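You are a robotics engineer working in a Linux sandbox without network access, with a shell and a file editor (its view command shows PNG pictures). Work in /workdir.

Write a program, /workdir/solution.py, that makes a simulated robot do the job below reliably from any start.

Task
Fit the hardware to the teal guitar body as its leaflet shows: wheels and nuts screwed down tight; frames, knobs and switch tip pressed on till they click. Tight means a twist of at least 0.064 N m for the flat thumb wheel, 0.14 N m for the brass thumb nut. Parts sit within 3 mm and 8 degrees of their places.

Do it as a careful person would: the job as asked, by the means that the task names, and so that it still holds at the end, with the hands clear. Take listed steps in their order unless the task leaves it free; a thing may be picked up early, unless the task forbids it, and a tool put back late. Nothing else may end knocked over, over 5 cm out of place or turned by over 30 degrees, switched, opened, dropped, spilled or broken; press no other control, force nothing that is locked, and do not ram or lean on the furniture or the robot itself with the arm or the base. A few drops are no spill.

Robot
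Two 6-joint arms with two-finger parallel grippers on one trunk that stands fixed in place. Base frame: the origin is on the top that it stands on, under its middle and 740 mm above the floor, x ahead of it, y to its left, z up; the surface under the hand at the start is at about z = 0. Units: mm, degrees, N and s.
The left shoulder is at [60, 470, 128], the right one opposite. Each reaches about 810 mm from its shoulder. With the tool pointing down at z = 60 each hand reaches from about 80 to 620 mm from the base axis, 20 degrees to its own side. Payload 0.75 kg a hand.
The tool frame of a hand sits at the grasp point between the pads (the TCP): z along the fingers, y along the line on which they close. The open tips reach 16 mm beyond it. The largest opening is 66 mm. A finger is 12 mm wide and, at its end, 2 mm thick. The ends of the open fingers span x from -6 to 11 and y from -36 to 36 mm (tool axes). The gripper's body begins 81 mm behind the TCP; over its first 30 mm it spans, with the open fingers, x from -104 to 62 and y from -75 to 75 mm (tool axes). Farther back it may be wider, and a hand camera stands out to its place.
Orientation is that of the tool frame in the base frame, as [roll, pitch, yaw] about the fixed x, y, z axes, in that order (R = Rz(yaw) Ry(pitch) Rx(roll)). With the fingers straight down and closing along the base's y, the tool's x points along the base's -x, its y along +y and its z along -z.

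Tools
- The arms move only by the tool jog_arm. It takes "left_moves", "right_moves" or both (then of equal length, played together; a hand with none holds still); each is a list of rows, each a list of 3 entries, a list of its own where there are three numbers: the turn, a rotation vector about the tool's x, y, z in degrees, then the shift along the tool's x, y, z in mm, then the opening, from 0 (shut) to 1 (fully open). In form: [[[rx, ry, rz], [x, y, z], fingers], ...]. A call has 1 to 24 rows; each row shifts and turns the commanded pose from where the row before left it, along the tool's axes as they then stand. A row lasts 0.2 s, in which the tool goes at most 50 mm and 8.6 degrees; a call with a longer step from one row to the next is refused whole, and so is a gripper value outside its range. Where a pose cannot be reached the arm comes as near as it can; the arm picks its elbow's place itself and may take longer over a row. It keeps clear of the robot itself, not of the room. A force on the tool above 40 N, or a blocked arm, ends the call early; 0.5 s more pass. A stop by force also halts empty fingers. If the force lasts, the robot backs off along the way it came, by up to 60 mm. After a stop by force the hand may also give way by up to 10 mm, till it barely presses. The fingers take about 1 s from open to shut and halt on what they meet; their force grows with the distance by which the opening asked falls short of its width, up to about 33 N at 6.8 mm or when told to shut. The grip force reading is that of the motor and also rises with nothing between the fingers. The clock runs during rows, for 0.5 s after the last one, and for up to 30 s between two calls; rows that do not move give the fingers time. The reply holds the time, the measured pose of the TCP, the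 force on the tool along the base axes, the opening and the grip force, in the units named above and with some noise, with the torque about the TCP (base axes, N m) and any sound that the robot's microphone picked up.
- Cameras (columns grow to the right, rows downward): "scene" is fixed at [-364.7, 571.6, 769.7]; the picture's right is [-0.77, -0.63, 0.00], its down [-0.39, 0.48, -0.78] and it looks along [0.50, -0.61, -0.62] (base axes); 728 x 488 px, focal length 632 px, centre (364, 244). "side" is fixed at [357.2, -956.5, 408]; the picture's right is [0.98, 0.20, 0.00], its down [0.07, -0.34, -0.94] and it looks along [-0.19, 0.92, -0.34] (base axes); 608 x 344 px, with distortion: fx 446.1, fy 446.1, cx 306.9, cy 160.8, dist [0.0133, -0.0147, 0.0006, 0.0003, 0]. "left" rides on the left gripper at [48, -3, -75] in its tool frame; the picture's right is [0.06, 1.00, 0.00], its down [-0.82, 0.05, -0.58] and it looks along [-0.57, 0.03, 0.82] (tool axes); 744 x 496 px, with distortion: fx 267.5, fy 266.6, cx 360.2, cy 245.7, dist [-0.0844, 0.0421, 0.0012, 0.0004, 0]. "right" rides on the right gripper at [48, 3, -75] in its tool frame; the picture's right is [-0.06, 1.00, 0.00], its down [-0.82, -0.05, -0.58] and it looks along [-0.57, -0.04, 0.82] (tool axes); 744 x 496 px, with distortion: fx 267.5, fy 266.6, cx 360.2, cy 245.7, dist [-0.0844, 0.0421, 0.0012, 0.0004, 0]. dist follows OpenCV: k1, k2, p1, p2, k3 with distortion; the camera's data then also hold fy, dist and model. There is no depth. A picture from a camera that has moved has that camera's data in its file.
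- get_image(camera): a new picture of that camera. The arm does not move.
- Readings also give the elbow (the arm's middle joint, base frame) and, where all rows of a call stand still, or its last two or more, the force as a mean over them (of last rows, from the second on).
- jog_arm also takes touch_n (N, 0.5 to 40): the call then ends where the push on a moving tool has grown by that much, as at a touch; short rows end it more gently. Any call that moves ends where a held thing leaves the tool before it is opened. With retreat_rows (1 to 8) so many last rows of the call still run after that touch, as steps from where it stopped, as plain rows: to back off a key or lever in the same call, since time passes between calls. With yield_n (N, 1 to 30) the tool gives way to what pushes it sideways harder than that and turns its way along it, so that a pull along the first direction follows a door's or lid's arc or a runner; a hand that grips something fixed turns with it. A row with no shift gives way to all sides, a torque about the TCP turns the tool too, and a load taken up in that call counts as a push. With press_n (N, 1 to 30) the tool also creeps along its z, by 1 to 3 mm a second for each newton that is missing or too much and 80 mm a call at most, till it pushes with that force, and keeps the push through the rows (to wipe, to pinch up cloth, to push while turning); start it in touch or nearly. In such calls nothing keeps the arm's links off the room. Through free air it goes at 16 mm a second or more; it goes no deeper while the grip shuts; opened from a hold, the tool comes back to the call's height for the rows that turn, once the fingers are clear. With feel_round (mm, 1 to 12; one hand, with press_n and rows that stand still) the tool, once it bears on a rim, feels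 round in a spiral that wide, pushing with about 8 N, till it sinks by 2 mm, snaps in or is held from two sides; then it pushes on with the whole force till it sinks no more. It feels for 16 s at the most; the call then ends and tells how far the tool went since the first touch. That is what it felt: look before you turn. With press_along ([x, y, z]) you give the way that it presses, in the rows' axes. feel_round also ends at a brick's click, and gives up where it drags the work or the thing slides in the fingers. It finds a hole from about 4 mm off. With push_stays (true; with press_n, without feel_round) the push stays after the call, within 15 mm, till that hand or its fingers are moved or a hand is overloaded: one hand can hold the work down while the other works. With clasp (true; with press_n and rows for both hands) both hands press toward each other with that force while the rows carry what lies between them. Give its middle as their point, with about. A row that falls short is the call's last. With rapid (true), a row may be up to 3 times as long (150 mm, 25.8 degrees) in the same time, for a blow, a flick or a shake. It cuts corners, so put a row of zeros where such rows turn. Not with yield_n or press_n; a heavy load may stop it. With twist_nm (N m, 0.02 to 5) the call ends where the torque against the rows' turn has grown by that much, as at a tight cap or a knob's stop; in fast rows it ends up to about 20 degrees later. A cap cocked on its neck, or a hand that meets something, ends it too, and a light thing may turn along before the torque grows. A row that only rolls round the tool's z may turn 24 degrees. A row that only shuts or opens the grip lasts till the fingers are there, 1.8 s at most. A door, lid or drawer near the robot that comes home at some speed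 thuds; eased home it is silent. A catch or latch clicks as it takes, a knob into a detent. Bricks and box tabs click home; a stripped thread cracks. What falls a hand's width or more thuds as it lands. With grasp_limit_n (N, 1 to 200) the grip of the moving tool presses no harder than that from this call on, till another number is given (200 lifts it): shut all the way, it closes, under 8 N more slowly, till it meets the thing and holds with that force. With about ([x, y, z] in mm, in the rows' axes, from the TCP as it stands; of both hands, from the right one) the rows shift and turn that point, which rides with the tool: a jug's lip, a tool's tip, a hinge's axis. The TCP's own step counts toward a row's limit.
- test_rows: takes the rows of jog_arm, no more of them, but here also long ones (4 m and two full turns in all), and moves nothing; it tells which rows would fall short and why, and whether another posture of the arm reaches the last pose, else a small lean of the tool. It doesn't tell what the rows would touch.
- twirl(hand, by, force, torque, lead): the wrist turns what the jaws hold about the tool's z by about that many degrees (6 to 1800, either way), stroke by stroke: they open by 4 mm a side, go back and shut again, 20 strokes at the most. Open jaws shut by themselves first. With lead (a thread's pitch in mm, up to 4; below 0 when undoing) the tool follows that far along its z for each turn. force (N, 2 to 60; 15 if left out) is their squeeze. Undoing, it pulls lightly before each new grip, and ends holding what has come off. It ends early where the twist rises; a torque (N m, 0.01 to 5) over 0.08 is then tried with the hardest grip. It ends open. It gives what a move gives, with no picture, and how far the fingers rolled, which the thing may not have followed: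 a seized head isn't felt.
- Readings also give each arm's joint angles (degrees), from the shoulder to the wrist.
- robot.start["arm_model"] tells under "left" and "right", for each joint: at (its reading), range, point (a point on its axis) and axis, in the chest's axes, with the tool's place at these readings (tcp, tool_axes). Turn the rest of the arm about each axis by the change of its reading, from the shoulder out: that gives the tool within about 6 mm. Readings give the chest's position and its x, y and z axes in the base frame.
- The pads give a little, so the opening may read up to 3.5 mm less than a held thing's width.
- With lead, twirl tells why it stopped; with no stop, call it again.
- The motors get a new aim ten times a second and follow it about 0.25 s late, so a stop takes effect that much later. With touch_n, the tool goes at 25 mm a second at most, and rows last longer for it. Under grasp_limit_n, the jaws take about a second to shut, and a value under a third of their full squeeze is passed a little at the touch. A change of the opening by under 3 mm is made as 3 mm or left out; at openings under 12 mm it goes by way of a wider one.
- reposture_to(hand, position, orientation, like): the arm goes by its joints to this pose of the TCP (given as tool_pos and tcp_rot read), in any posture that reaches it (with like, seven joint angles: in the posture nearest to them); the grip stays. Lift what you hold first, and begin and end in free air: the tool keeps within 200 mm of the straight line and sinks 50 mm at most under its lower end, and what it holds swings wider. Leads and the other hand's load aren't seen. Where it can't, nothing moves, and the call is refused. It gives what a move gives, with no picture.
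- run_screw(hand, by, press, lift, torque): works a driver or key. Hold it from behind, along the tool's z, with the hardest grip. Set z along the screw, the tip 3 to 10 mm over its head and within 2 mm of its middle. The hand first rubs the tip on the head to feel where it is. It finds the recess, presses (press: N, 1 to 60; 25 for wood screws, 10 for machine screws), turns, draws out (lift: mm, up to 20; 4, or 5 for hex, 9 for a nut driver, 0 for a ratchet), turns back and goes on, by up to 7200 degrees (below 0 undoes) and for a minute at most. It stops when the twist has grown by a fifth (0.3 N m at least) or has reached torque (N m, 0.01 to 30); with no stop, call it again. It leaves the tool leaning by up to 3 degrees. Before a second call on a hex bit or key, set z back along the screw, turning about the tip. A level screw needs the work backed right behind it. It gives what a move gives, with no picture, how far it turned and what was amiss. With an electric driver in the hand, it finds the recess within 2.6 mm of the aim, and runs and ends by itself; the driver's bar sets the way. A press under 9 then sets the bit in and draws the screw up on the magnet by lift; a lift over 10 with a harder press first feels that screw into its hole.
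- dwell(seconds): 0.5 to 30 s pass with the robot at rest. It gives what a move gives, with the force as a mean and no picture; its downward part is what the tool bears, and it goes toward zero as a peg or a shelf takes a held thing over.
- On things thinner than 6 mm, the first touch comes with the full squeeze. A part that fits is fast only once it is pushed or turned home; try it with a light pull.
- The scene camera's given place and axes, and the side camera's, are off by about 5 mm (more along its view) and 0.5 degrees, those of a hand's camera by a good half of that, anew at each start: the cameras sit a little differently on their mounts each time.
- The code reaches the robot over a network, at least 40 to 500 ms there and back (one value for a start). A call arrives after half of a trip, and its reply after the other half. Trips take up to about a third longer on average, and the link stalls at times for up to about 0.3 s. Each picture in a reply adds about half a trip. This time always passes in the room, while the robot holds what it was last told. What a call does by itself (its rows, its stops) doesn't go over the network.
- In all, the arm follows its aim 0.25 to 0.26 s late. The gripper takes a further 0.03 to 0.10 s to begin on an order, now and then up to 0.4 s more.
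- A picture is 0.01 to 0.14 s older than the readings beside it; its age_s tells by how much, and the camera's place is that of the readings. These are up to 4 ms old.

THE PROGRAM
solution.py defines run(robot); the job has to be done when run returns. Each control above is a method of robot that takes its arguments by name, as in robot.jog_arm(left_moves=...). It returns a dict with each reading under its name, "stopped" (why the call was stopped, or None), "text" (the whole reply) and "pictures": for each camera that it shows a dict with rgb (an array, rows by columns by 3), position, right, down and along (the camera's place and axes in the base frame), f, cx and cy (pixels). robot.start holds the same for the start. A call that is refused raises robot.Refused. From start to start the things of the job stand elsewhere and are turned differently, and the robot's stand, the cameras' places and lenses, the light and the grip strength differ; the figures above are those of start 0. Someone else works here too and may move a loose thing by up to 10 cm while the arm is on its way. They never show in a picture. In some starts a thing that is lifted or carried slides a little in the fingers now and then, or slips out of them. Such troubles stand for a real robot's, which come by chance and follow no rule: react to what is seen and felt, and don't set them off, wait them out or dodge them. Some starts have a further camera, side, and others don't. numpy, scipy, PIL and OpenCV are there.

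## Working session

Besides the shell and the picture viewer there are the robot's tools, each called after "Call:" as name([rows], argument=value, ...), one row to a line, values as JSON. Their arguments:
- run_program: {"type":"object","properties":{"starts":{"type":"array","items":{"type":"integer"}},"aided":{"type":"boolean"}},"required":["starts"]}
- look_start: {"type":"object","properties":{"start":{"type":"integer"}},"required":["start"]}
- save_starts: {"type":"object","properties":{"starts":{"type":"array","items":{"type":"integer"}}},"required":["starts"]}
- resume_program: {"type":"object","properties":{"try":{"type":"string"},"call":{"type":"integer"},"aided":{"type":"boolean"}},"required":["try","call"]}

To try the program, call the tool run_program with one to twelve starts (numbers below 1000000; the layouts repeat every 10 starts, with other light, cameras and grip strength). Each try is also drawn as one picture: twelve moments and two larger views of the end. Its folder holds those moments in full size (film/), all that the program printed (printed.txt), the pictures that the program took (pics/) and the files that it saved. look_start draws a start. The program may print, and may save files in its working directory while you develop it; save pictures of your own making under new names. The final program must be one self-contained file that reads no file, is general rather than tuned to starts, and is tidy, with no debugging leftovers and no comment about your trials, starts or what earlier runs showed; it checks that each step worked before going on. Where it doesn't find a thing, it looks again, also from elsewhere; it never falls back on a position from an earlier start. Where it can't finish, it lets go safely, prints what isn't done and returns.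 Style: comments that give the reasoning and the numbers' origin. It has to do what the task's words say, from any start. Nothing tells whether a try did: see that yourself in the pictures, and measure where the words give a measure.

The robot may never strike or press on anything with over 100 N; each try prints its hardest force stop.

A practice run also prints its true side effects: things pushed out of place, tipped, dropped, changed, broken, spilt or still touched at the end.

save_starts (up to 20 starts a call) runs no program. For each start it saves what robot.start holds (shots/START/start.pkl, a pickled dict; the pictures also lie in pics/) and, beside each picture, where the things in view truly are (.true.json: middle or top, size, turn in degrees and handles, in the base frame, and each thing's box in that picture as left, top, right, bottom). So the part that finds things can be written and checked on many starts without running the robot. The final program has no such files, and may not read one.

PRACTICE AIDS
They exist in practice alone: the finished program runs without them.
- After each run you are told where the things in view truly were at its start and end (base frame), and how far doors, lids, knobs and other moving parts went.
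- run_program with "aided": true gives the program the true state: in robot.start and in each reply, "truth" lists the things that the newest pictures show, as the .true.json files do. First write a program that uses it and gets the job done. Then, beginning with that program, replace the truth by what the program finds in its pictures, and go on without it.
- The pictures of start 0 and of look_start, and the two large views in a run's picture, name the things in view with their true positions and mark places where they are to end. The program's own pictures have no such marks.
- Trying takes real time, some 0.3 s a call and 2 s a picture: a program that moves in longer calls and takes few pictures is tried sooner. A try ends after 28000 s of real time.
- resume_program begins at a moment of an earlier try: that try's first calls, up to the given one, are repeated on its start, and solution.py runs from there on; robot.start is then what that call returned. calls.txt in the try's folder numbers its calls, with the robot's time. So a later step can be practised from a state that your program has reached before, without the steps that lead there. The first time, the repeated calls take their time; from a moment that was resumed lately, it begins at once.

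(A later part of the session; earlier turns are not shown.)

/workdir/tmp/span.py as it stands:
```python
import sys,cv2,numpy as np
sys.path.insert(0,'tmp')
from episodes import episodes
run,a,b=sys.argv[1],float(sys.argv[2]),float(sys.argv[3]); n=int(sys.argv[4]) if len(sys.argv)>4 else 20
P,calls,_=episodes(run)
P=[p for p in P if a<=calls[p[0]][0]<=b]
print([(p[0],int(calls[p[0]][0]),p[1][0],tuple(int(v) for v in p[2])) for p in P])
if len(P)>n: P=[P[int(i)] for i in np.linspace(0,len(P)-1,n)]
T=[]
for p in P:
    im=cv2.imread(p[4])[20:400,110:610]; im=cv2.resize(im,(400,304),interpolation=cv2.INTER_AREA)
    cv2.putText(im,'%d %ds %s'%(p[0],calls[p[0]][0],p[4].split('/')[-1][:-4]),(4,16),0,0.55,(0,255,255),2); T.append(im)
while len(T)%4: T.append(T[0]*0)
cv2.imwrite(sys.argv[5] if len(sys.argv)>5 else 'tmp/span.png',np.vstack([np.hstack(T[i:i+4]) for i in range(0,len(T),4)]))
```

View /workdir/tmp/span.png

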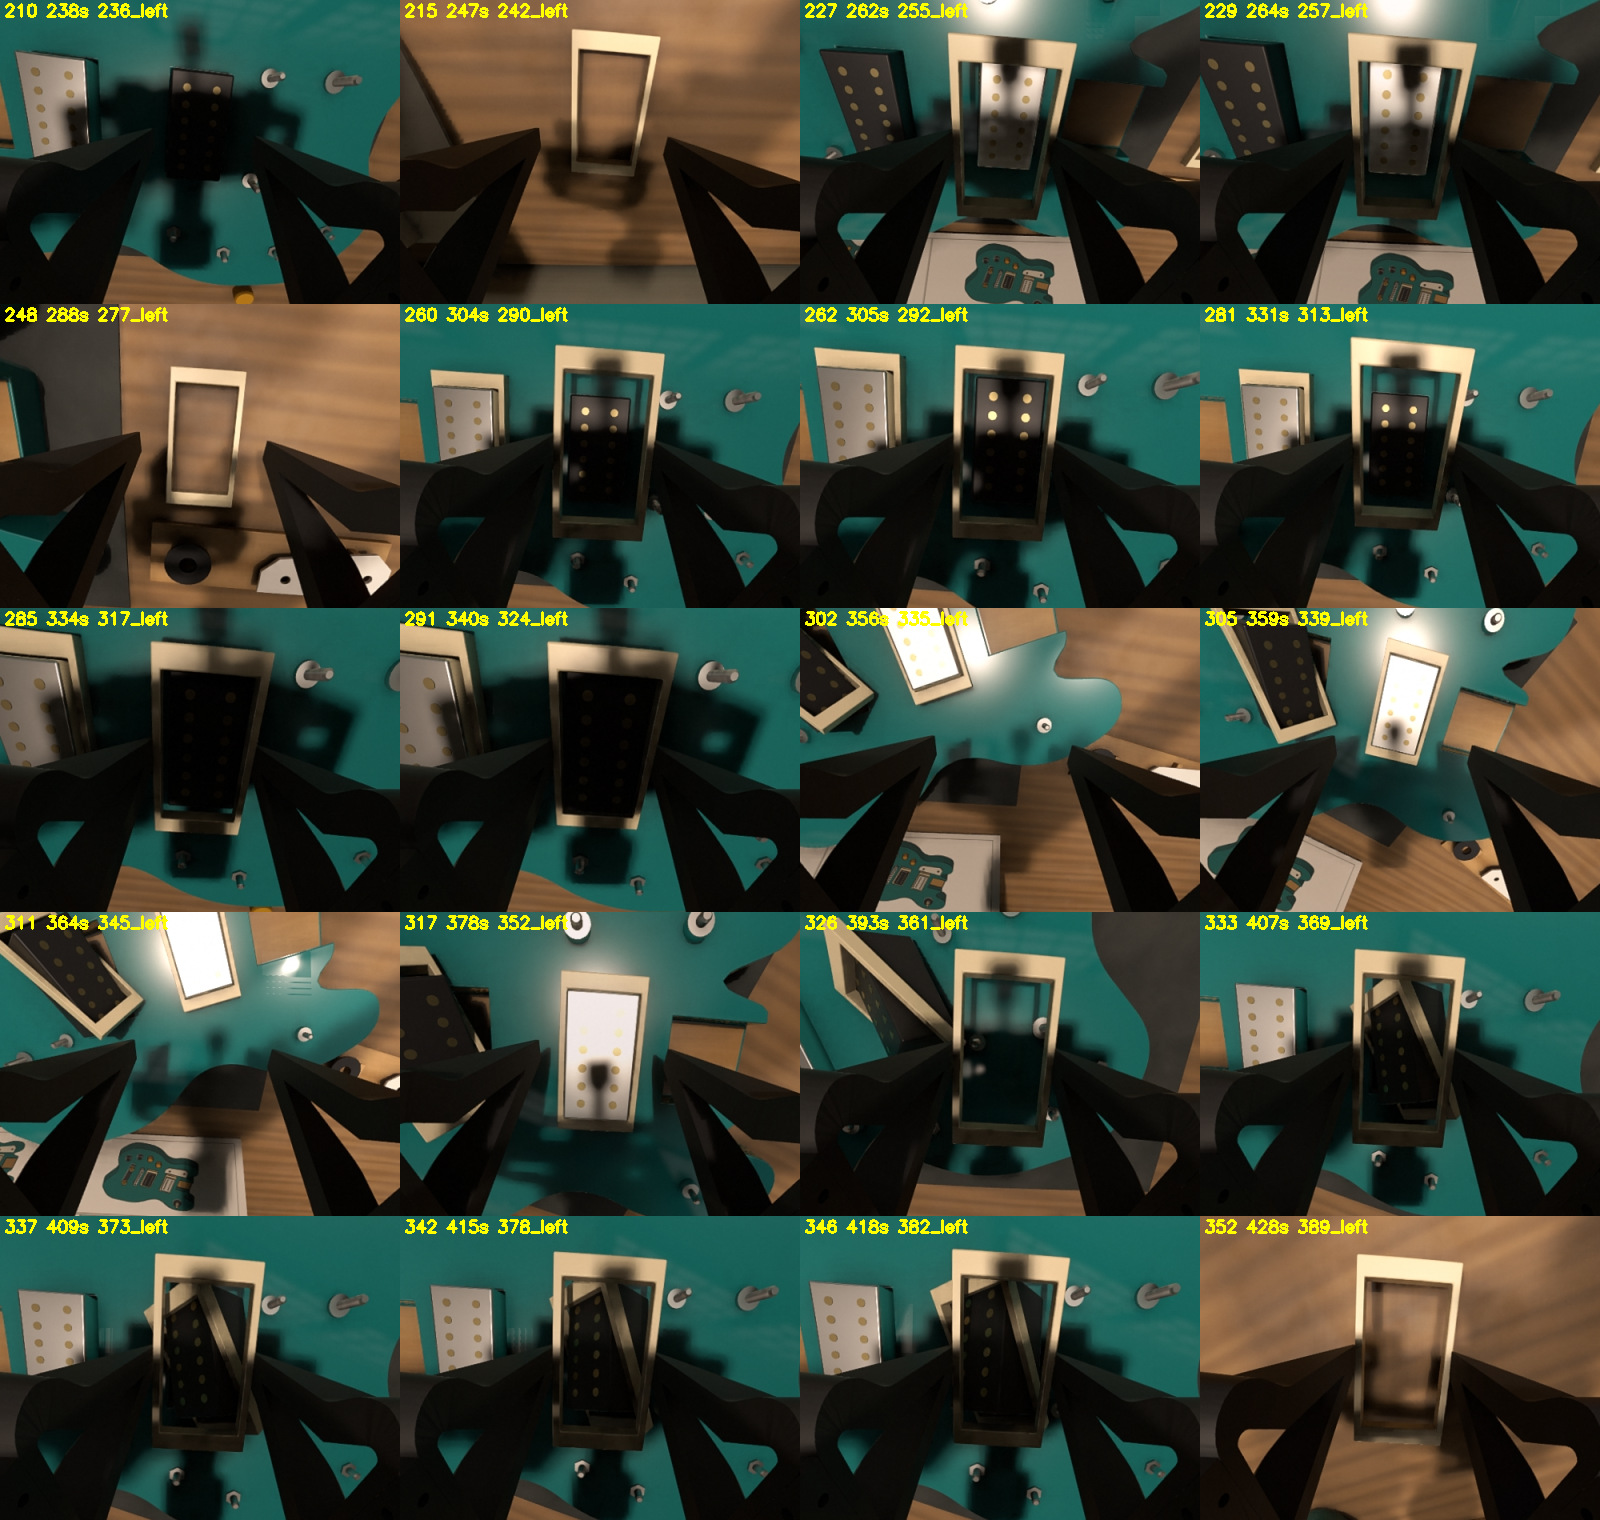

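```bash
cd /workdir && sed -n 1,255p src/8_job.py | grep -v '#D$'
```

```text
# ---------------------------------------------------------------- the job

# Body points, camera yaws and distances for the survey; each arm looks at its own half.
SURVEY_VIEWS = {
    "right": [((0, -40), 45, 260), ((0, -70), 100, 200), ((-70, -60), 0, 190), ((30, -60), 60, 165),
              ((-80, -90), 130, 165)],
    "left": [((0, 110), -45, 260), ((0, 90), -100, 200), ((-60, 110), 0, 190), ((50, 120), -60, 165),
             ((-60, 100), -130, 165)]}
ASTRAY = 5.0          # a hand that is this far to the side of its aim has slid off the post
STROKE = 160 * DEG    # the last joint turns this far each way, 20 degrees short of its stops
# The twist reading holds 0.09 to 0.14 N m of friction; beyond that, these leave more than is asked.
TIGHT = {THUMB_WHEEL: 0.25, THUMB_NUT: 0.31}

# These look the same upside down.  One that has had a fall and then will not go on is taken to be so.
TWO_FACED = (THUMB_WHEEL, THUMB_NUT, BLACK_KNOB, GOLD_KNOB)


def level(T):
    return standing(*T[:2, 3], BODY_HEIGHT, heading(T))


def over_seat(step, height):
    """The pose, in the body's axes, of a step's part with its underside at this height."""
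    return standing(*step.at, height, step.yaw)


class Job:
    def __init__(self, robot):
        self.robot, self.bench = robot, None
        self.sounds = []
        self.arms = [Arm(robot, side, self.sounds) for side in ("right", "left")]
        self.arm = self.arms[0]   # the one at work
        self.body = None          # the body's pose in its last picture
        # The kind of part that it holds, that part's pose in the tool's axes and its width between the jaws.
        self.held = self.grip = self.span = None
        self.taken_at = None      # where that part was when the jaws shut on it
        self.offers = 0           # how often the part has been brought to its place in this grip
        self.placed = False       # whether the present step's part is on its post or in its cavity
        self.thread = None        # the angle that a part which has caught its thread has yet to turn
        self.lost = None          # the point at which a part went missing, till it is looked for

    # -------- getting about and looking

    def go(self, arm, T):
        """Travel with one arm, after the other has made way."""
        terrain = self.bench.terrain()
        if arm is not self.arm:
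            travel(self.arm, terrain, parking(self.arm))
        self.arm = arm
        load = apply(self.grip, corner_points(self.held.shape)) if self.held else np.zeros((0, 3))
        travel(arm, terrain, T, load)

    def view(self, arm, point, distance, yaw=0.0, pitch=0.0):
        """A list with a picture of the point, which is empty if the arm cannot get to see it."""
        if not self.held:
            arm.opening = FULL_OPENING
        try:
            if arm is not self.arm:
                self.go(self.arm, parking(self.arm))
            self.go(arm, viewpoint(arm, self.bench.terrain(), np.array(point, float), distance, yaw, pitch))
        except NoWay:
            return []
        return [arm.look()]

    def survey(self):
        """Find the cameras' mounts, the body, the joints' offsets and the leaflet."""
        for arm in self.arms:
            self.arm, arm.offsets = arm, np.zeros(6)
            first = find_mount(arm.snap(), arm.told_mount, arm.width)
            arm.follow([parking(arm)])
            second = find_mount(arm.snap(), arm.told_mount, arm.width)
            arm.mount, support = max(first, second, key=lambda found: found[1])
            if support < 0.4:
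                raise Trouble(f"the {arm.side} hand's camera does not show its fingers")
        scene = Picture(self.robot.get_image(camera="scene")["pictures"]["scene"])
        survey = Survey(self.arms, search_body(scene))
        self.bench = Bench(self.arms, survey.body)
        card_views = []
        for arm in self.arms:
            sights = 0
            for at, yaw, distance in SURVEY_VIEWS[arm.side] * 2:
                for picture in self.view(arm, apply(survey.body, (*at, 0)), distance, yaw * DEG):
                    found = spot_body_roughly(picture, survey.body if sights else search_body(picture))
                    if found.support > 0.7:
                        survey.add(arm, picture, found)
                        self.bench.body, sights = level(survey.body), sights + 1
                if sights == len(SURVEY_VIEWS[arm.side]):
                    break
            if sights < 2:
                raise Trouble(f"the {arm.side} hand's camera does not find the guitar")
            side, behind = np.sign(arm.shoulder[1]), survey.body[0, 3] + 240
            card_views += self.view(arm, (behind, 90 * side, 90), 330, -20 * DEG * side, -35 * DEG)
        for picture in card_views:
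            picture.arm.locate(picture)
        self.bench.find_card(card_views)

    def find_body(self):
        """Look for the body anew, from high over where it was."""
        for yaw in np.array([45, 100, 0]) * DEG * -np.sign(self.arm.shoulder[1]):
            for picture in self.view(self.arm, self.bench.body[:3, 3], 280, yaw):
                start = search_body(picture)
                found = spot_body_roughly(picture, start, self.bench.fitted(start))
                if found.support > 0.6:
                    self.bench.body = level(found.pose)
                    return

    def scan(self, yaw=0.0, distance=240):
        """Pictures of the bench on both sides of the guitar, and between it and the trunk."""
        pictures = []
        for arm in sorted(self.arms, key=lambda arm: arm is not self.arm):
            side = np.sign(arm.shoulder[1])
            row = [(x, 305 * side - 25) for x in range(610, 0, -65)]
            for at in row + [(70, 170 * side), (140, 130 * side), (110, 50 * side)]:
                pictures += self.view(arm, (*at, 0), distance, -yaw * side, 15 * DEG)
        return pictures

    def look_around(self, point, radius=50):
        """Pictures from all round a point, with the nearer arm."""
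        arm = min(self.arms, key=lambda arm: norm(arm.shoulder - point))
        ring = np.array([(1, 0), (0, 1), (-1, 0), (0, -1), (0, 0)]) * radius + point[:2]
        z = BODY_HEIGHT / 2 * self.bench.over_mat(point, 0)
        return [picture for i, at in enumerate(ring)
                for picture in self.view(arm, (*at, z), 215, (i % 3 - 1) * 30 * DEG, 10 * DEG)]

    def seek(self, kind):
        """Find the missing parts of a kind: first where one was lost, then all over."""
        bench, pictures = self.bench, []
        if self.lost is not None:
            bench.fallen.setdefault(kind, []).append(self.lost)
            self.lost = None
        for point, radius in product(bench.fallen.get(kind, [])[-1:], (50, 120)):
            if bench.missing(kind):
                pictures += self.look_around(point, radius)
                bench.find_fallen(kind, pictures, point)
        if bench.missing(kind):
            pictures = self.look_around(bench.body[:3, 3], 90) + self.scan()
            bench.find_parts(pictures)
        if bench.missing(kind):
            pictures = self.scan(50 * DEG, 200)
            bench.find_parts(pictures, last_resort=True)
        if not bench.spare(kind):
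            raise Stuck("it is nowhere to be seen")

    # -------- taking up and putting down

    def forget(self, part):
        """Have a part looked for anew, where it last was."""
        self.bench.loose.remove(part)
        self.lost = middle(part.kind, part.pose)

    def plan(self, step):
        """The spare part that is easiest to bring to a step's place, and its next transfer."""
        # One that has fallen on the guitar comes first, as it may be in the way of its twin.
        parts = self.bench.spare(step.kind)
        parts = [part for part in parts if on_guitar(part.kind, part.pose)] or parts
        options = [(plan(self.arms, self.bench, part, step), part) for part in parts]
        way, part = min(options, key=lambda option: option[0].cost)
        if not np.isfinite(way.cost):
            way = plan_shove(self.arms, self.bench, part, step)
        if way is None:
            self.bench.doubted.append(part)
            self.forget(part)
            raise Stuck("it lies where no hand can take it")
        return part, way

    def fetch(self, step):
        """Get a part into a hand that can fit it, with new grips on the way if need be."""
        for _ in range(10):
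            if self.lost is not None or not self.bench.spare(step.kind):
                self.seek(step.kind)
            part, way = self.plan(step)
            if not self.grasp(part, way):
                continue
            if way.purpose in SHOVES:
                self.shove(way)
                continue
            self.arm.move(shift(z=30) @ self.arm.tool, 8)
            self.check_grip()
            if way.purpose == "fit":
                return
            self.put_down(way.goal)
        raise Trouble("it could not be got into a hand")

    def grasp(self, part, way):
        """Shut the fingers on a part; False if a close look calls for a new plan."""
        arm, kind, bench = way.arm, part.kind, self.bench
        part.pose, hold = way.start, inv(way.start) @ way.pick
        arm.opening = way.opening
        self.go(arm, shift(z=PICK_RISE) @ way.pick)
        floors = bench.floors(part)
        # The scan's pictures place a part to 10 mm, this hand's first one to 1 mm.
        for reach in (14, 3):
            picture = arm.look()
            found = spot(picture, kind, part.pose, reach, floors)
            # A long part that has been moved lengthwise still half matches, and so does one in deep
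            # shadow; the latter is found at the same spot again.  A circle matches a third at most.
            circle = kind.spins == ROUND and flat(found.pose)
            least = 0.52 if circle or bench.doubts(kind, part.pose) else 0.75
            if circle and part.handled and norm((found.pose - part.pose)[:2, 3]) < 5:
                least = 0.35   # the tip may be as pale as the wood, but it stands where it was put
            if found.support < least * kind.clarity:
                bench.doubted.append(part)
                bench.missed.append(way.pick)
                self.forget(part)
                return False
            change = inv(part.pose) @ found.pose
            if kind.spins == ROUND:   # no picture shows its turn about its own axis
                change = change @ turn(2, -heading(change))
            turned, part.pose = norm(to_vector(change)[3:]), part.pose @ change
            tool = part.pose @ hold
            if turned > 12 * DEG or not (self.has_room(arm, tool) and arm.allows(tool)):
                # The arm's errors can put it 3 mm into the bench, where no plan would take it.
                part.pose = raised(part.pose, max(min(floors) - underside(kind, part.pose), 0))
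                return False
            if reach > 3:
                arm.move(shift(z=22) @ tool)
        # From here on the fingers may move it, so after any trouble it has to be looked for.
        self.forget(part)
        bench.missed.append(tool)
        arm.ease(tool)
        self.shut(kind, part.pose, way.span, way.opening if way.purpose in SHOVES else way.span + 3)
        bench.missed.pop()
        self.lost, self.offers = None, 0
        return True

    def shut(self, kind, T, span, widest):
        self.arm.set_fingers(0)
        self.held, self.grip, self.span = kind, squared(kind, inv(self.arm.tool) @ T), span
        self.taken_at = self.arm.tool @ self.grip
        self.check_grip()
        if self.arm.width > widest:
            self.let_go()
            raise Trouble("the fingers have caught something else")

    def holding(self):
        """The pads give by up to 3.5 mm; jaws that are closer than that hold nothing."""
        return self.arm.width > max(self.span - 5, self.span / 2)
```

```bash
cd /workdir && sed -n 260,392p src/8_job.py; sed -n 474,580p src/8_job.py | grep -v '#D$'
```

```text
    def shove(self, way):
        """Draw a pinched part across the bench, just clear of it, or lift it to a free spot."""
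        arm, start = self.arm, self.arm.tool
        end = way.goal @ inv(way.start) @ start
        up, over = shift(z=4) @ start, shift(z=4) @ end
        try:
            if way.purpose == "hoist":
                arm.move(shift(z=30) @ start, 8)
                self.go(arm, shift(z=25) @ end)
                arm.lower(end, 12)
            else:
                arm.follow([up] + arm.line(over, 8, up) + [end], touching=True)
            note('shoved', arm.miss(end), arm.force, arm.width)   #D
        finally:   # a pinch is no grip to go on with
            self.lost = apply(arm.tool, PAD)
            self.let_go()

    def see_held(self, pictures):
        """Add a picture to those of the held part, and fit its pose between the fingers in all."""
        self.check_grip()
        pictures.append(self.arm.look())
        found = spot_in_hand(pictures, self.held, self.grip)
        note('in hand', fv(shift(*-PAD) @ found.pose @ inv(self.grip) @ shift(*PAD)), round(found.support, 2), found.count, 'w', self.arm.width)   #D
        if norm(middle(self.held, found.pose) - middle(self.held, self.grip)) > 2:   # it has slid
            self.grip = found.pose
        return found

    def has_room(self, arm, tool):
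        """Whether a planned pose still does after a close look has changed it."""
        terrain = self.bench.terrain()
        return arm.reaches(tool) and terrain.room(terrain.wide, tool[None], HAND_POINTS)[0] > 0

    def suiting(self, goals, rise):
        """Of these poses for the held part and all their spins, the one that suits its grip best."""
        kind, terrain = self.held, self.bench.terrain()
        goals = np.concatenate([spun(kind, goal) for goal in goals])
        cost, _ = effort(self.arm, terrain, kind, goals @ inv(self.grip), kind.width + SHUT_GAP, rise)
        return goals[cost.argmin()] if np.isfinite(cost.min()) else None

    def spot_for_held(self, wanted):
        """Where to put the held part down: at the wanted pose, if there is one and the grip allows."""
        kind, taken, seen = self.held, self.grip, self.see_held([]).pose
        options = [] if wanted is None else [(seen, [wanted])]
        if options and norm(to_vector(inv(taken) @ seen)[3:]) < 12 * DEG:
            options.append((taken, [wanted]))   # set down so little askew, it falls flat by itself
        # One that has turned too far in the fingers to be laid flat is set on its lowest corner.
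        free = [T for T in free_spots(self.bench.terrain(), kind) if not self.bench.by_mat(kind, T)]
        hanging = resting(kind, pose((DOWN @ seen)[:3, :3]))
        for grip, goals in options + [(seen, free), (seen, [shift(*T[:2, 3]) @ hanging for T in free])]:
            self.grip = grip
            goal = self.suiting(goals, PICK_RISE)
            if goal is not None:
                return goal
        raise Trouble("there is no place to put it down")

    def put_down(self, wanted=None):
        arm, kind, goal = self.arm, self.held, self.spot_for_held(wanted)
        if wanted is not None and norm(middle(kind, goal) - middle(kind, wanted)) > 5:
            self.bench.shunned.append(middle(kind, wanted))   # or the next plan would be the same
        tool = goal @ inv(self.grip)
        self.go(arm, shift(z=30) @ tool)
        corrected = goal @ inv(self.see_held([]).pose)
        if self.has_room(arm, corrected):
            tool = corrected
        for height in (20, 13, 6):
            arm.move(shift(z=height) @ tool)
        arm.lower(tool, 12)
        note('put down', fmt(goal), 'sunk %.1f' % -arm.miss(tool)[2], tool is corrected)   #D
        self.bench.loose.append(Part(kind, shift(*arm.miss(tool)[:2]) @ goal, handled=True))
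        self.let_go()

    def let_go(self):
        arm = self.arm
        arm.relax()
        arm.set_fingers(max(arm.width + 1.5, self.span) + RELEASE_GAP)
        self.held = None
        arm.move(shift(z=35) @ arm.tool, 8)

    # -------- fitting

    def see_place(self, picture, step, seat, hiding, reach=0):
        """Where a picture shows the pose seat, which is in the body's axes."""
        body = self.body
        found = spot_body(picture, body, self.bench.fitted(np.eye(4)), hiding, reach)
        note('  body', fv(inv(body @ seat) @ found.pose @ seat), round(found.support, 2), found.count)   #D
        if found.support < 0.5:
            crop(picture, [(BODY, found.pose)], found.pose[:3, 3], 'nobody') if 0 else keep(picture, 'nobody', B=body)   #D
            self.find_body()
            raise Trouble("the guitar is not where it was")
        self.body, self.bench.body = found.pose, level(found.pose)
        if step.kind is not CREAM_FRAME or self.placed:
            return self.body @ seat
        # A frame has to go over its pickup, which has a millimetre of play in its cavity.
        pickup = self.body @ seat @ shift(z=-CAVITY_DEPTH)
        found = fit([picture], PICKUP, pickup, (0.7, 0.7, 0.1, 0.003, 0.003, 0.02), hiding, (3, 2, 1.5))
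        note('  pickup', fv(inv(pickup) @ found.pose), round(found.support, 2))   #D
        return found.pose @ shift(z=CAVITY_DEPTH)

    def align(self, step):
        """Bring the held part over its place; returns its pose when seated.

        Part and place are measured in one picture, so the arm's own errors drop out.
        """
        arm, above = self.arm, step.entry - step.seat
        self.offers += 1
        goal = self.suiting([self.bench.seat(step)], above + HOVERS[0])
        if self.offers > 3 and step.kind in TWO_FACED and step.kind in self.bench.fallen:
            self.grip = self.grip @ shift(z=step.kind.height) @ turn(0, np.pi)
        if goal is None or self.offers > 3:
            self.put_down()
            raise Trouble("the grip does not suit the place")
        self.body, seat = self.bench.body, inv(self.bench.body) @ goal
        self.go(arm, shift(z=above + HOVERS[0]) @ goal @ inv(self.grip))
        pictures = []
        for height in HOVERS:
            found = self.see_held(pictures)
            picture, hiding = pictures[-1], [(step.kind.shape, pictures[-1].tool @ found.pose)]
            goal = self.see_place(picture, step, seat, hiding, 12 if height == HOVERS[0] else 0)
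            if height in (HOVERS[0], HOVERS[-1]): crop(picture, hiding + [(BODY, self.body)] + self.bench.fitted(self.body), middle(step.kind, hiding[0][1]), 'align', P=hiding[0][1], B=self.body, G=self.grip)   #D
            # A part on a thread has to turn about the hand's own axis.
            askew = step.finish == "screw" and lean(DOWN @ found.pose) > 5 * DEG
            tool = goal @ inv(found.pose)
            if found.support < 0.6 * step.kind.clarity or askew or not self.has_room(arm, tool):
                self.put_down()
                raise Trouble("it has turned in the fingers")
            if height > HOVERS[-1]:
                arm.move(shift(z=above + HOVERS[len(pictures)]) @ tool)
        self.grip = found.pose
        return goal

    def insert(self, step, goal):
        """Lower the held part onto its post or into its cavity, till it rests."""
        arm, depth = self.arm, step.entry - step.rest
    def clicked(self):
        """A catch snaps as it takes and pops as it lets go."""
        sounds = re.findall("snap|click|pop", " ".join(self.sounds))
        return bool(sounds) and sounds[-1] != "pop"

    def press(self, step):
        """Push harder and harder till the part clicks; if it does not, once more in a new grip.

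        The tip needs little force.  If it does not click it is beside its lever, and would fall.
        """
        for last_try in (step.kind is SWITCH_TIP, True):
            if not self.held:
                self.regrip(step)
            arm, start = self.arm, self.arm.tool
            # From about 28 N on, a part only slides in the fingers.
            for force in range(12, 29, 4):
                if self.clicked() or arm.force[2] > 28:
                    break
                arm.push(shift(z=arm.miss(start)[2]) @ start, force)
                if not self.clicked() and norm(arm.miss(start)[:2]) > ASTRAY:
                    self.placed = False
                    raise Trouble("it has slid off its place")
            if last_try and not self.clicked():
                self.placed = False
                break
            self.let_go()
            if self.clicked():
                return
        raise Trouble("it did not click")

    def stroke(self, step, angle, **options):
        """Turn the part by up to this angle, with a new grip if need be; False if the twist stops it."""
        # Fingers that slip walk off the part; those that hold stay within 4 mm.
        if (not self.held or STROKE - self.arm.q[5] < min(angle, 70 * DEG)
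                or norm((self.arm.tool @ self.grip - self.taken_at)[:2, 3]) > 4.5):
            self.regrip(step)
        arm, before = self.arm, self.arm.q[5]
        free = arm.roll(min(angle, STROKE - before), self.grip[0, 3], **options)
        self.thread -= arm.q[5] - before
        self.check_grip()
        return free

    def catch_thread(self, step):
        """Give the part its first turn before letting go of it, and try it with a light pull."""
        if not self.held:
            self.regrip(step)
        arm, before = self.arm, self.arm.q[5]
        arm.roll(STROKE - before, self.grip[0, 3], twist_nm=0.1)
        if arm.tug():
            self.placed = False
            raise Trouble("it has not caught its thread")
        self.thread = (step.rest - step.seat) * 2 * np.pi - (arm.q[5] - before)

    def screw(self, step):
        """Turn a part down its thread, which has a pitch of 1 mm, and tighten it."""
        if self.thread is None:
            self.catch_thread(step)
        # Fast strokes overshoot, so they end 30 degrees before the seat; the twist stop is a guard.
        for _ in range(12):
            if self.thread < 35 * DEG:
                break
            free = self.stroke(step, self.thread - 30 * DEG, twist_nm=0.1)
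            if not free and self.thread < np.pi:
                break
        twists, doubted = [0, 0], False
        for _ in range(150):
            self.stroke(step, 3 * DEG)
            twists.append(self.arm.twist)
            # A single reading is noisy by 0.05 N m.
            if max(twists[-1] - 0.05, np.mean(twists[-3:])) > TIGHT[step.kind]:
                self.let_go()
                # Long before the seat, the twist may come from a finger that has caught on something.
                if self.thread < 200 * DEG or doubted:
                    return
                twists, doubted = [0, 0], True
        self.placed = not self.arm.tug()
        raise Trouble("it does not get tight")

    def examine(self, step):
        """Whether a step's part lies at its place, as seen from up to four sides.

        If not, it is put among the loose parts where it is seen, or else counted as lost.
        """
        kind, seat, seen = step.kind, over_seat(step, step.seat), []
        for yaw in (None, 70, -70, 0):
            self.body = self.bench.body
            point = middle(kind, self.body @ seat)
            for picture in [self.arm.look()] if yaw is None else self.view(self.arm, point, 150, yaw * DEG):
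                place = self.see_place(picture, step, seat, [(kind.shape, self.body @ seat)], 6)
                found = spot_seated(picture, step, place, self.bench.fitted(self.body))
                off = inv(place) @ found.pose
                if found.support > 0.7 * kind.clarity:
                    # A single picture gives the height to 2.5 mm and the tilt to 3 degrees.
                    rims = corner_points(kind.shape)
                    rises = apply(off, rims)[:, 2] - rims[:, 2] - (step.rest - step.seat)
                    if (norm(off[:2, 3]) < 3 and off[2, 3] > -4 and rises.mean() < 2.5 and rises.max() < 5
                            and lean(off) < 6 * DEG):
                        self.lost = None
                        return True
                    seen.append(found)
        if seen:
```

```bash
cd /workdir && sed -n 108,248p src/5_arm.py | grep -v '#D$'; grep -n "^def travel" -A42 src/*.py | cut -d- -f3- | grep -v '#D$'
```

```text
    def take_readings(self, reply):
        read = {key[len(self.side) + 1:]: value for key, value in reply.items()
                if key.startswith(self.side + "_")}
        rotation = Rotation.from_euler("xyz", read["tcp_rot"], degrees=True).as_matrix()
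        self.q = self.inverse(pose(rotation, read["tool_pos"]))
        self.width = read["width"]
        self.force = np.array(read.get("mean force", read["force"]))
        self.twist = -np.dot(read["moment"], rotation[:, 2])
        self.stopped = reply["stopped"]
        self.sounds += [str(reply["heard"])] if reply.get("heard") else []

    def rows(self, aims):
        """Rows that take the commanded pose from the first of these angles through the others."""
        poses = [self.forward(aim) for aim in aims]
        steps = [to_vector(inv(A) @ B) for A, B in zip(poses, poses[1:])]
        return [[list(s[3:] / DEG), list(s[:3]), self.opening / FULL_OPENING] for s in steps]

    def send(self, rows, aim, **options):
        """One call, which ends at aim unless it is stopped; a stop that was not asked for raises."""
        try:
            reply = self.robot.jog_arm(**{self.side + "_moves": rows}, **options)
        except self.robot.Refused as refusal:
            raise Trouble(f"a move was refused ({refusal})") from None
        self.take_readings(reply)
        self.aim = self.q if self.stopped else aim
        if self.stopped and (set(options) <= {"about"} or "left the tool" in self.stopped):
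            raise Trouble(self.stopped.split(";")[0])
        if "out of reach" in reply["text"]:
            self.reset()
            raise NoWay("the arm cannot get there")

    def reset(self):
        """Command the pose that the arm has, when it is no longer known what is commanded."""
        T = self.forward(self.q)
        orientation = Rotation.from_matrix(T[:3, :3]).as_euler("xyz", degrees=True)
        try:
            self.take_readings(self.robot.reposture_to(
                hand=self.side, position=list(T[:3, 3]), orientation=list(orientation),
                like=list(np.insert(self.q / DEG, 2, 0))))
        except self.robot.Refused:
            self.send(self.rows([self.aim] * 9), self.aim, yield_n=1)
        self.aim = self.q

    def split(self, a, b, pace):
        """Even steps from the angles a to b, of at most pace mm and 7.5 degrees at the tool."""
        rows = np.array([row[:2] for row in self.rows(np.linspace(a, b, 2 + int(np.abs(b - a).max() * 6)))])
        count = len(rows) * (norm(rows, axis=2) / (7.5, pace)).max()
        return list(np.linspace(a, b, int(count) + 2)[1:])

    def play(self, aims, rest=1, pace=42.0):
        steps = [self.aim]
        for aim in aims:
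            steps += self.split(steps[-1], aim, pace)
        steps += steps[-1:] * rest
        for first in range(0, len(steps) - 1, 24):
            piece = steps[first:first + 25]
            self.send(self.rows(piece), piece[-1])

    def follow(self, poses, touching=False, pace=42.0):
        """Go through the poses, with all joints turning evenly from one to the next.

        A joint that turns back stands still till its aim has crossed the friction, so the
        aim is put ahead of it; only by a part for small turns, or the arm hunts to and fro.
        """
        aims, q, lead = [], self.q, self.aim - self.q
        for goal in map(self.angles, poses):
            lead = np.clip(lead + 2 * (goal - q), -FRICTION, FRICTION)
            aims.append(goal + lead)
            q = goal
        self.play(aims, pace=pace)
        if not touching:
            # In free air no joint trails by more than its friction, which corrects the record.
            resting = np.clip(self.aim - self.q, -FRICTION, FRICTION)
            self.aim = self.q + np.where(np.abs(lead) < FRICTION, resting, lead)

    def line(self, T, pace=20.0, start=None):
        start = self.tool if start is None else start
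        return between(start, T, int(norm(T[:3, 3] - start[:3, 3]) / pace) + 1)

    def move(self, T, pace=20.0, touching=False):
        self.follow(self.line(T, pace), touching)

    def miss(self, T):
        """Where the fingertips are, from where they would be at T (base axes)."""
        return apply(self.tool, PAD) - apply(T, PAD)

    def ease(self, T, heights=(14, 7, 0), tolerance=(1.3, 1.3, 1.3), run_up=16):
        """Come down to T in steps.

        A joint at rest breaks loose with a jump of 0.2 to 0.4 degrees, so nudging to and fro
        is no use.  Steps in one direction keep the joints sliding, each makes up for the
        last one's miss, and a poor landing is tried again from above.
        """
        def check(height):
            if self.miss(T)[2] > height + 3 and self.force[2] > 8:
                raise Trouble("the hand met something on its way down")

        for height in heights:
            self.move(shift(z=height) @ T)
            check(height)
        for slack in (1, 1.25, 1.5):
            if norm(self.miss(T) / tolerance) < slack:
                break
            self.follow([shift(z=run_up * h) @ T for h in (0.5, 1, 1, 0.67, 0.33, 0)])
            check(0)

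    def levers(self, T):
        """How the fingertips move for a turn of each joint (one row for each)."""
        frames = np.array(self.frames(self.inverse(T)))
        return np.cross(frames[range(6), :3, JOINT_AXES], apply(T, PAD) - frames[:6, :3, 3])

    def push(self, T, force):
        """Bear straight down with this force on what holds the fingertips at about T.

        The joints are unequally soft, so a pose commanded straight below would also push
        sideways, hard enough to slide the guitar.  Here each joint gets just its own share.
        """
        lead = -force * self.levers(T)[:, 2] / STIFFNESS
        self.play([self.angles(shift(z=SAG) @ T) + lead + np.clip(lead, -FRICTION, FRICTION)], rest=3, pace=6)

    def relax(self):
        """Aim at where the arm is, so that it neither pushes nor springs when the fingers open."""
        self.play([self.angles(shift(z=SAG) @ self.tool)], pace=10)

    def tug(self):
        """Pull up too lightly to shift the guitar; whether the hand comes free."""
        start = self.tool
        for force in (4, 7):
            self.push(start, -force)
            # Under a pull of over 10 N the fingers slide a little on a part that holds.
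            if self.miss(start)[2] > (1.5 if self.force[2] > -10 else 3):
                return True
            if self.force[2] < -6:
                break
        self.relax()
        return False

    def lower(self, T, depth):
src/6_plan.py:381:def travel(arm, terrain, T, load=np.zeros((0, 3))):
    """Go up, swing over and come down at T.  load has the points of a held part, in tool axes."""
    points = np.vstack([HAND_POINTS, finger_points(arm.opening), load])
    margin = np.array([0, 2, 6, 2, 4, 0]) * DEG

    def overhead(P):
        lack = max(TRAVEL_HEIGHT - apply(P, points)[:, 2].min(), 0)
        options = raised(np.array([P] * 11), np.linspace(lack, 0, 11))
        return options[np.argmax(np.r_[arm.reaches(options[:-1], margin), True])]

    up, over = overhead(arm.tool), overhead(T)
    first, last, park = arm.inverse(np.array([up, over, parking(arm)]))
    midway = arm.forward((first + last) / 2)
    # Near the leaflet there may be no room for the hand to roll; at its parking place there is.
    aside = [arm.forward(np.r_[park[:5], q[5]]) for q in (first, last)]
    for stops in ([], [shift(z=40) @ midway], [shift(z=90) @ midway], [parking(arm)], aside):
        q = arm.inverse(np.array([up] + stops + [over]))
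        way = np.array([arm.forward(p) for a, b in zip(q, q[1:]) for p in np.linspace(a, b, 30)])
        room = terrain.room(terrain.wide, way, points)
        if room.min() > min(12, room[0] - 1, room[-1] - 1) and all(arm.reaches(P) for P in stops):
            arm.follow(arm.line(up, 30) + stops + [over] + arm.line(T, 30, over))
            return
    raise NoWay("the hand has no clear way")
```

```bash
cd /workdir && sed -n 1,106p src/5_arm.py | grep -v '#D$'; sed -n 296,320p src/5_arm.py; grep -n "^HOVERS\|^TRAVEL_HEIGHT\|^PICK_RISE" src/*.py; cat runs/054_start283/pics/324_left.json | head -c 600
```

```text
# ---------------------------------------------------------------- arms

# Link lengths and joint ranges are those of robot.start["arm_model"].  The first joint's range
# is narrower: test_rows reports the robot's own body in the way beyond 76 degrees.
UPPER_ARM, ELBOW_OFFSET, FOREARM, HAND = 300.0, 59.55, 300.0, 199.7
JOINT_AXES = (2, 1, 1, 0, 1, 0)
JOINT_RANGES = np.array([(-76, -104, 14, -175, 5, -175), (76, 70, 178, 175, 126, 175)]) * DEG
LINKS = [np.eye(4), np.eye(4), shift(ELBOW_OFFSET, 0, UPPER_ARM) @ turn(1, -np.pi / 2),
         shift(FOREARM), np.eye(4), np.eye(4)]
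FLANGE = shift(HAND) @ turn(1, np.pi / 2)
# Friction lets each joint trail its aim by about this much (measured by turning back).
FRICTION = np.array([0.25, 0.5, 0.45, 0.15, 0.2, 0.2]) * DEG
# Motor torque for each radian that a joint trails its aim, in N mm (from the force readings).
STIFFNESS = np.array([43, 265, 227, 10.4, 37, 10.4]) * 1000
FULL_OPENING = 66.0
PAD = np.array([3.0, 0.0, 12.2])   # the middle of the fingertips' gripping faces, in tool axes
SAG = 2.0                          # a hand that is shaken loose settles this far below its aim


class Trouble(Exception):
    """A step did not work; the message says what was seen or felt."""

    weight = 1   # how many attempts it uses up


class Stuck(Trouble):
    """All that the program knows has been tried, so that going on is of little use."""

    weight = 5


class NoWay(Trouble):
    """The hand cannot get to where it is wanted, but it has touched nothing."""


def between(A, B, count):
    """Poses on the straight way from A to B, without A."""
    spin = to_vector(inv(A) @ B)[3:]
    return [pose((A @ from_vector(np.r_[0, 0, 0, s * spin]))[:3, :3],
                 A[:3, 3] + s * (B[:3, 3] - A[:3, 3])) for s in np.arange(1, count + 1) / count]


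class Arm:
    """One arm with its camera.

    The motors' readings are off from the true angles by offsets, which the Survey finds.
    Poses that go in and out of this class are true ones.  q holds the angles as read, and
    aim the angles of the commanded pose, which no reading tells and which is kept track of.
    """

    def __init__(self, robot, side, sounds):
        self.robot, self.side = robot, side
        self.sounds = sounds   # what the microphone has picked up, whichever arm moved
        start = robot.start
        self.shoulder = np.add(start["arm_model"][side]["point"][1], start["chest position"])
        self.offsets = np.zeros(6)
        self.opening = FULL_OPENING
        self.take_readings(robot.dwell(seconds=0.5))
        self.aim = self.q
        self.mount = self.told_mount = inv(self.tool) @ Picture(self.snap()).told

    def frames(self, q):
        """The frames of the six joints, then the tool's."""
        frames = [shift(*self.shoulder)]
        for link, axis, angle in zip(LINKS, JOINT_AXES, q):
            frames.append(frames[-1] @ link @ turn(axis, angle))
        return frames[1:] + [frames[-1] @ FLANGE]

    def forward(self, q):
        return self.frames(q)[-1]

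    def inverse(self, T):
        """Joint angles with the elbow up, for a pose or an array of poses.

        Beyond its reach the arm is stretched toward the pose, with the elbow out of its range.
        """
        x, y, z, tool = (T[..., :3, i] for i in range(4))
        wrist = tool - HAND * z - self.shoulder
        upper, bend = np.hypot(UPPER_ARM, ELBOW_OFFSET), np.arctan2(ELBOW_OFFSET, UPPER_ARM)
        d = np.clip(norm(wrist, axis=-1), 10, upper + FOREARM - 1e-6)
        at_shoulder = np.arccos((upper ** 2 + d ** 2 - FOREARM ** 2) / (2 * upper * d))
        at_elbow = np.arccos((upper ** 2 + FOREARM ** 2 - d ** 2) / (2 * upper * FOREARM))
        q1 = np.arctan2(wrist[..., 1], wrist[..., 0])
        q2 = np.arctan2(norm(wrist[..., :2], axis=-1), wrist[..., 2]) - at_shoulder - bend
        q3 = np.pi - at_elbow + bend
        dip = q2 + q3 - np.pi / 2
        ahead = np.stack([np.cos(q1) * np.cos(dip), np.sin(q1) * np.cos(dip), -np.sin(dip)], -1)
        aside = np.stack([-np.sin(q1), np.cos(q1), 0 * q1], -1)
        under = np.cross(aside, ahead)
        return np.stack([q1, q2, q3, np.arctan2((aside * z).sum(-1), (under * z).sum(-1)),
                         np.arccos((ahead * z).sum(-1).clip(-1, 1)),
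                         np.arctan2((ahead * y).sum(-1), -(ahead * x).sum(-1))], -1)

    def angles(self, T):
        """The readings at which the tool is truly at T."""
        return self.inverse(T) - self.offsets

    def reaches(self, T, margin=1 * DEG):
        q = self.angles(T)
        return np.all((q > JOINT_RANGES[0] + margin) & (q < JOINT_RANGES[1] - margin), axis=-1)

    @property
    def tool(self):
        return self.forward(self.q + self.offsets)

    def allows(self, T):
        """Whether the arm can come down to T, and a little farther, without meeting the robot itself."""
        over = shift(z=30) @ T
        way = [self.aim, *np.linspace(self.angles(shift(z=20) @ self.tool), self.angles(over), 12),
               self.angles(shift(z=-5) @ T)]
        try:
            text = self.robot.test_rows(**{self.side + "_moves": self.rows(way)})["text"]
        except self.robot.Refused:
            return False
        # The first rows only tell how close to the robot the hand is now.
        short = re.findall(r"\d+", text.split("(")[0])
        return "robot's" not in text or max(map(int, short), default=len(way)) < 4

    def snap(self):
        return self.robot.get_image(camera=self.side)["pictures"][self.side]

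    def look(self):
        picture = Picture(self.snap())
        picture.arm, picture.q = self, self.inverse(picture.told @ inv(self.told_mount))
        self.locate(picture)
        picture.mask_fingers(self.mount, self.width)
        return picture

    def locate(self, picture):
src/6_plan.py:147:PICK_RISE = 40      # from this far above its grip the camera finds a part
src/6_plan.py:148:HOVERS = (32, 18, 9)   # from these heights over its place the camera guides a held part
src/6_plan.py:358:TRAVEL_HEIGHT = 90              # 20 mm over the tallest of the guitar's hardware
{"position": [372.5, -56.4, 148.0], "right": [0.0762, -0.9966, -0.0319], "down": [-0.8894, -0.0824, 0.4497], "along": [-0.4508, -0.006, -0.8926], "f": 267.5, "cx": 360.2, "cy": 245.7, "fy": 266.6, "dist": [-0.0844, 0.0421, 0.0012, 0.0004, 0], "model": "radial", "age_s": 0.03}
```

```bash
cd /workdir && python3 tmp/span.py 054_start280 660 760 12 tmp/span.png;  sed -n 1,2000p runs/054_start280/calls.txt | awk '$2>660 && $2<730 {printf "%s:%s:%s ", $1,$2,substr($4,1,3)}'; python3 tmp/episodes.py 054_start280
```

```text
[(475, 668, 'r', (76, -255, 141)), (478, 670, 'r', (77, -254, 122)), (486, 680, 'r', (304, -149, 195)), (488, 682, 'r', (300, -146, 179)), (490, 684, 'r', (300, -147, 175)), (504, 704, 'r', (301, -148, 177)), (507, 708, 'r', (491, -347, 133)), (510, 710, 'r', (488, -343, 117)), (524, 729, 'r', (455, -167, 235)), (527, 732, 'r', (399, -129, 230)), (530, 735, 'r', (356, -200, 222)), (533, 739, 'r', (406, -216, 230)), (536, 742, 'r', (399, -181, 231)), (539, 756, 'r', (495, -148, 221)), (542, 759, 'r', (362, -61, 212))]
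473:665.6:tes 474:668.1:jog 475:668.3:get 476:668.7:tes 477:669.9:jog 478:670.1:get 479:670.5:tes 480:671.6:jog 481:672.8:jog 482:673.9:jog 483:675.8:jog 484:677.5:jog 485:680.6:jog 486:680.9:get 487:682.5:jog 488:682.7:get 489:684.0:jog 490:684.2:get 491:685.8:jog 492:687.9:jog 493:690.0:jog 494:692.2:jog 495:693.3:jog 496:694.5:jog 497:695.6:jog 498:696.7:jog 499:697.8:jog 500:699.3:jog 501:700.6:jog 502:702.0:jog 503:703.9:jog 504:704.1:get 505:704.8:tes 506:708.0:jog 507:708.2:get 508:708.6:tes 509:709.8:jog 510:710.0:get 511:710.4:tes 512:711.6:jog 513:712.7:jog 514:713.8:jog 515:715.7:jog 516:717.4:jog 517:720.3:jog 518:721.4:jog 519:722.5:jog 520:724.3:jog 521:726.2:jog 522:726.5:tes 523:729.5:jog 524:729.7:get 280 t= 642 views 5 around [ 123. -276.] | before: [(159, -337, 129), (161, -339, 112)] jogs 10 | after (76, -255, 141)
280 t= 730 views 41 around [ 403. -179.] | before: [(491, -347, 133), (488, -343, 117)] jogs 11 | after (517, 390, 137)
280 t= 885 views 29 around [404. 311.] | before: [(135, 47, 237), (517, 390, 137)] jogs 1 | after (441, -254, 136)
280 t=1001 views 17 around [ 447. -273.] | before: [(399, -182, 231), (441, -254, 136)] jogs 1 | after (465, -332, 236)
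280 t=1078 views 6 around [ 334. -329.] | before: [(517, -333, 203), (487, -326, 229)] jogs 1 | after (112, -320, 233)
280 t=1092 views 14 around [ 102. -195.] | before: [(204, -327, 235), (134, -327, 237)] jogs 1 | after (52, 281, 235)
280 t=1133 views 4 around [187. 204.] | before: [(139, 281, 237), (74, 281, 238)] jogs 1 | after (522, 386, 138)
280 t=1162 views 24 around [403. 311.] | before: [(135, 49, 238), (522, 386, 138)] jogs 1 | after (514, -297, 127)
280 t=1290 views 30 around [ 483. -417.] | before: [(469, -418, 127), (469, -416, 138)] jogs 1 | after (466, 275, 233)
280 t=1399 views 7 around [334. 281.] | before: [(481, 282, 198), (487, 264, 234)] jogs 1 | after (52, 282, 235)
280 t=1415 views 4 around [186. 205.] | before: [(139, 280, 237), (74, 280, 237)] jogs 1 | after (519, 390, 134)
280 t=1443 views 29 around [404. 311.] | before: [(136, 49, 239), (519, 390, 134)] jogs 1 | after (532, -431, 144)
280 t=1580 views 18 around [ 448. -356.] | before: [(540, -427, 125), (317, -101, 199)] jogs 0 | after (463, -329, 235)
280 t=1662 views 20 around [ 333. -329.] | before: [(517, -334, 206), (486, -327, 226)] jogs 1 | after (51, 280, 236)
280 t=1717 views 4 around [186. 204.] | before: [(138, 282, 238), (75, 282, 237)] jogs 1 | after (520, 387, 137)Traceback (most recent call last):
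  File "/workdir/tmp/episodes.py", line 28, in <module>
    print(run[-3:],'t=%4.0f'%calls[P[i][0]][0],'views',j-i,'around',np.round(np.mean([p[2][:2] for p in P[i:i+5]],0)),'| before:',[tuple(int(v) for v in p[2]) for p in P[i-2:i]],'jogs',jogs,'| after',tuple(int(v) for v in P[j][2]))
                                                                                                                                                                                                                              ~^^^
IndexError: list index out of range
```

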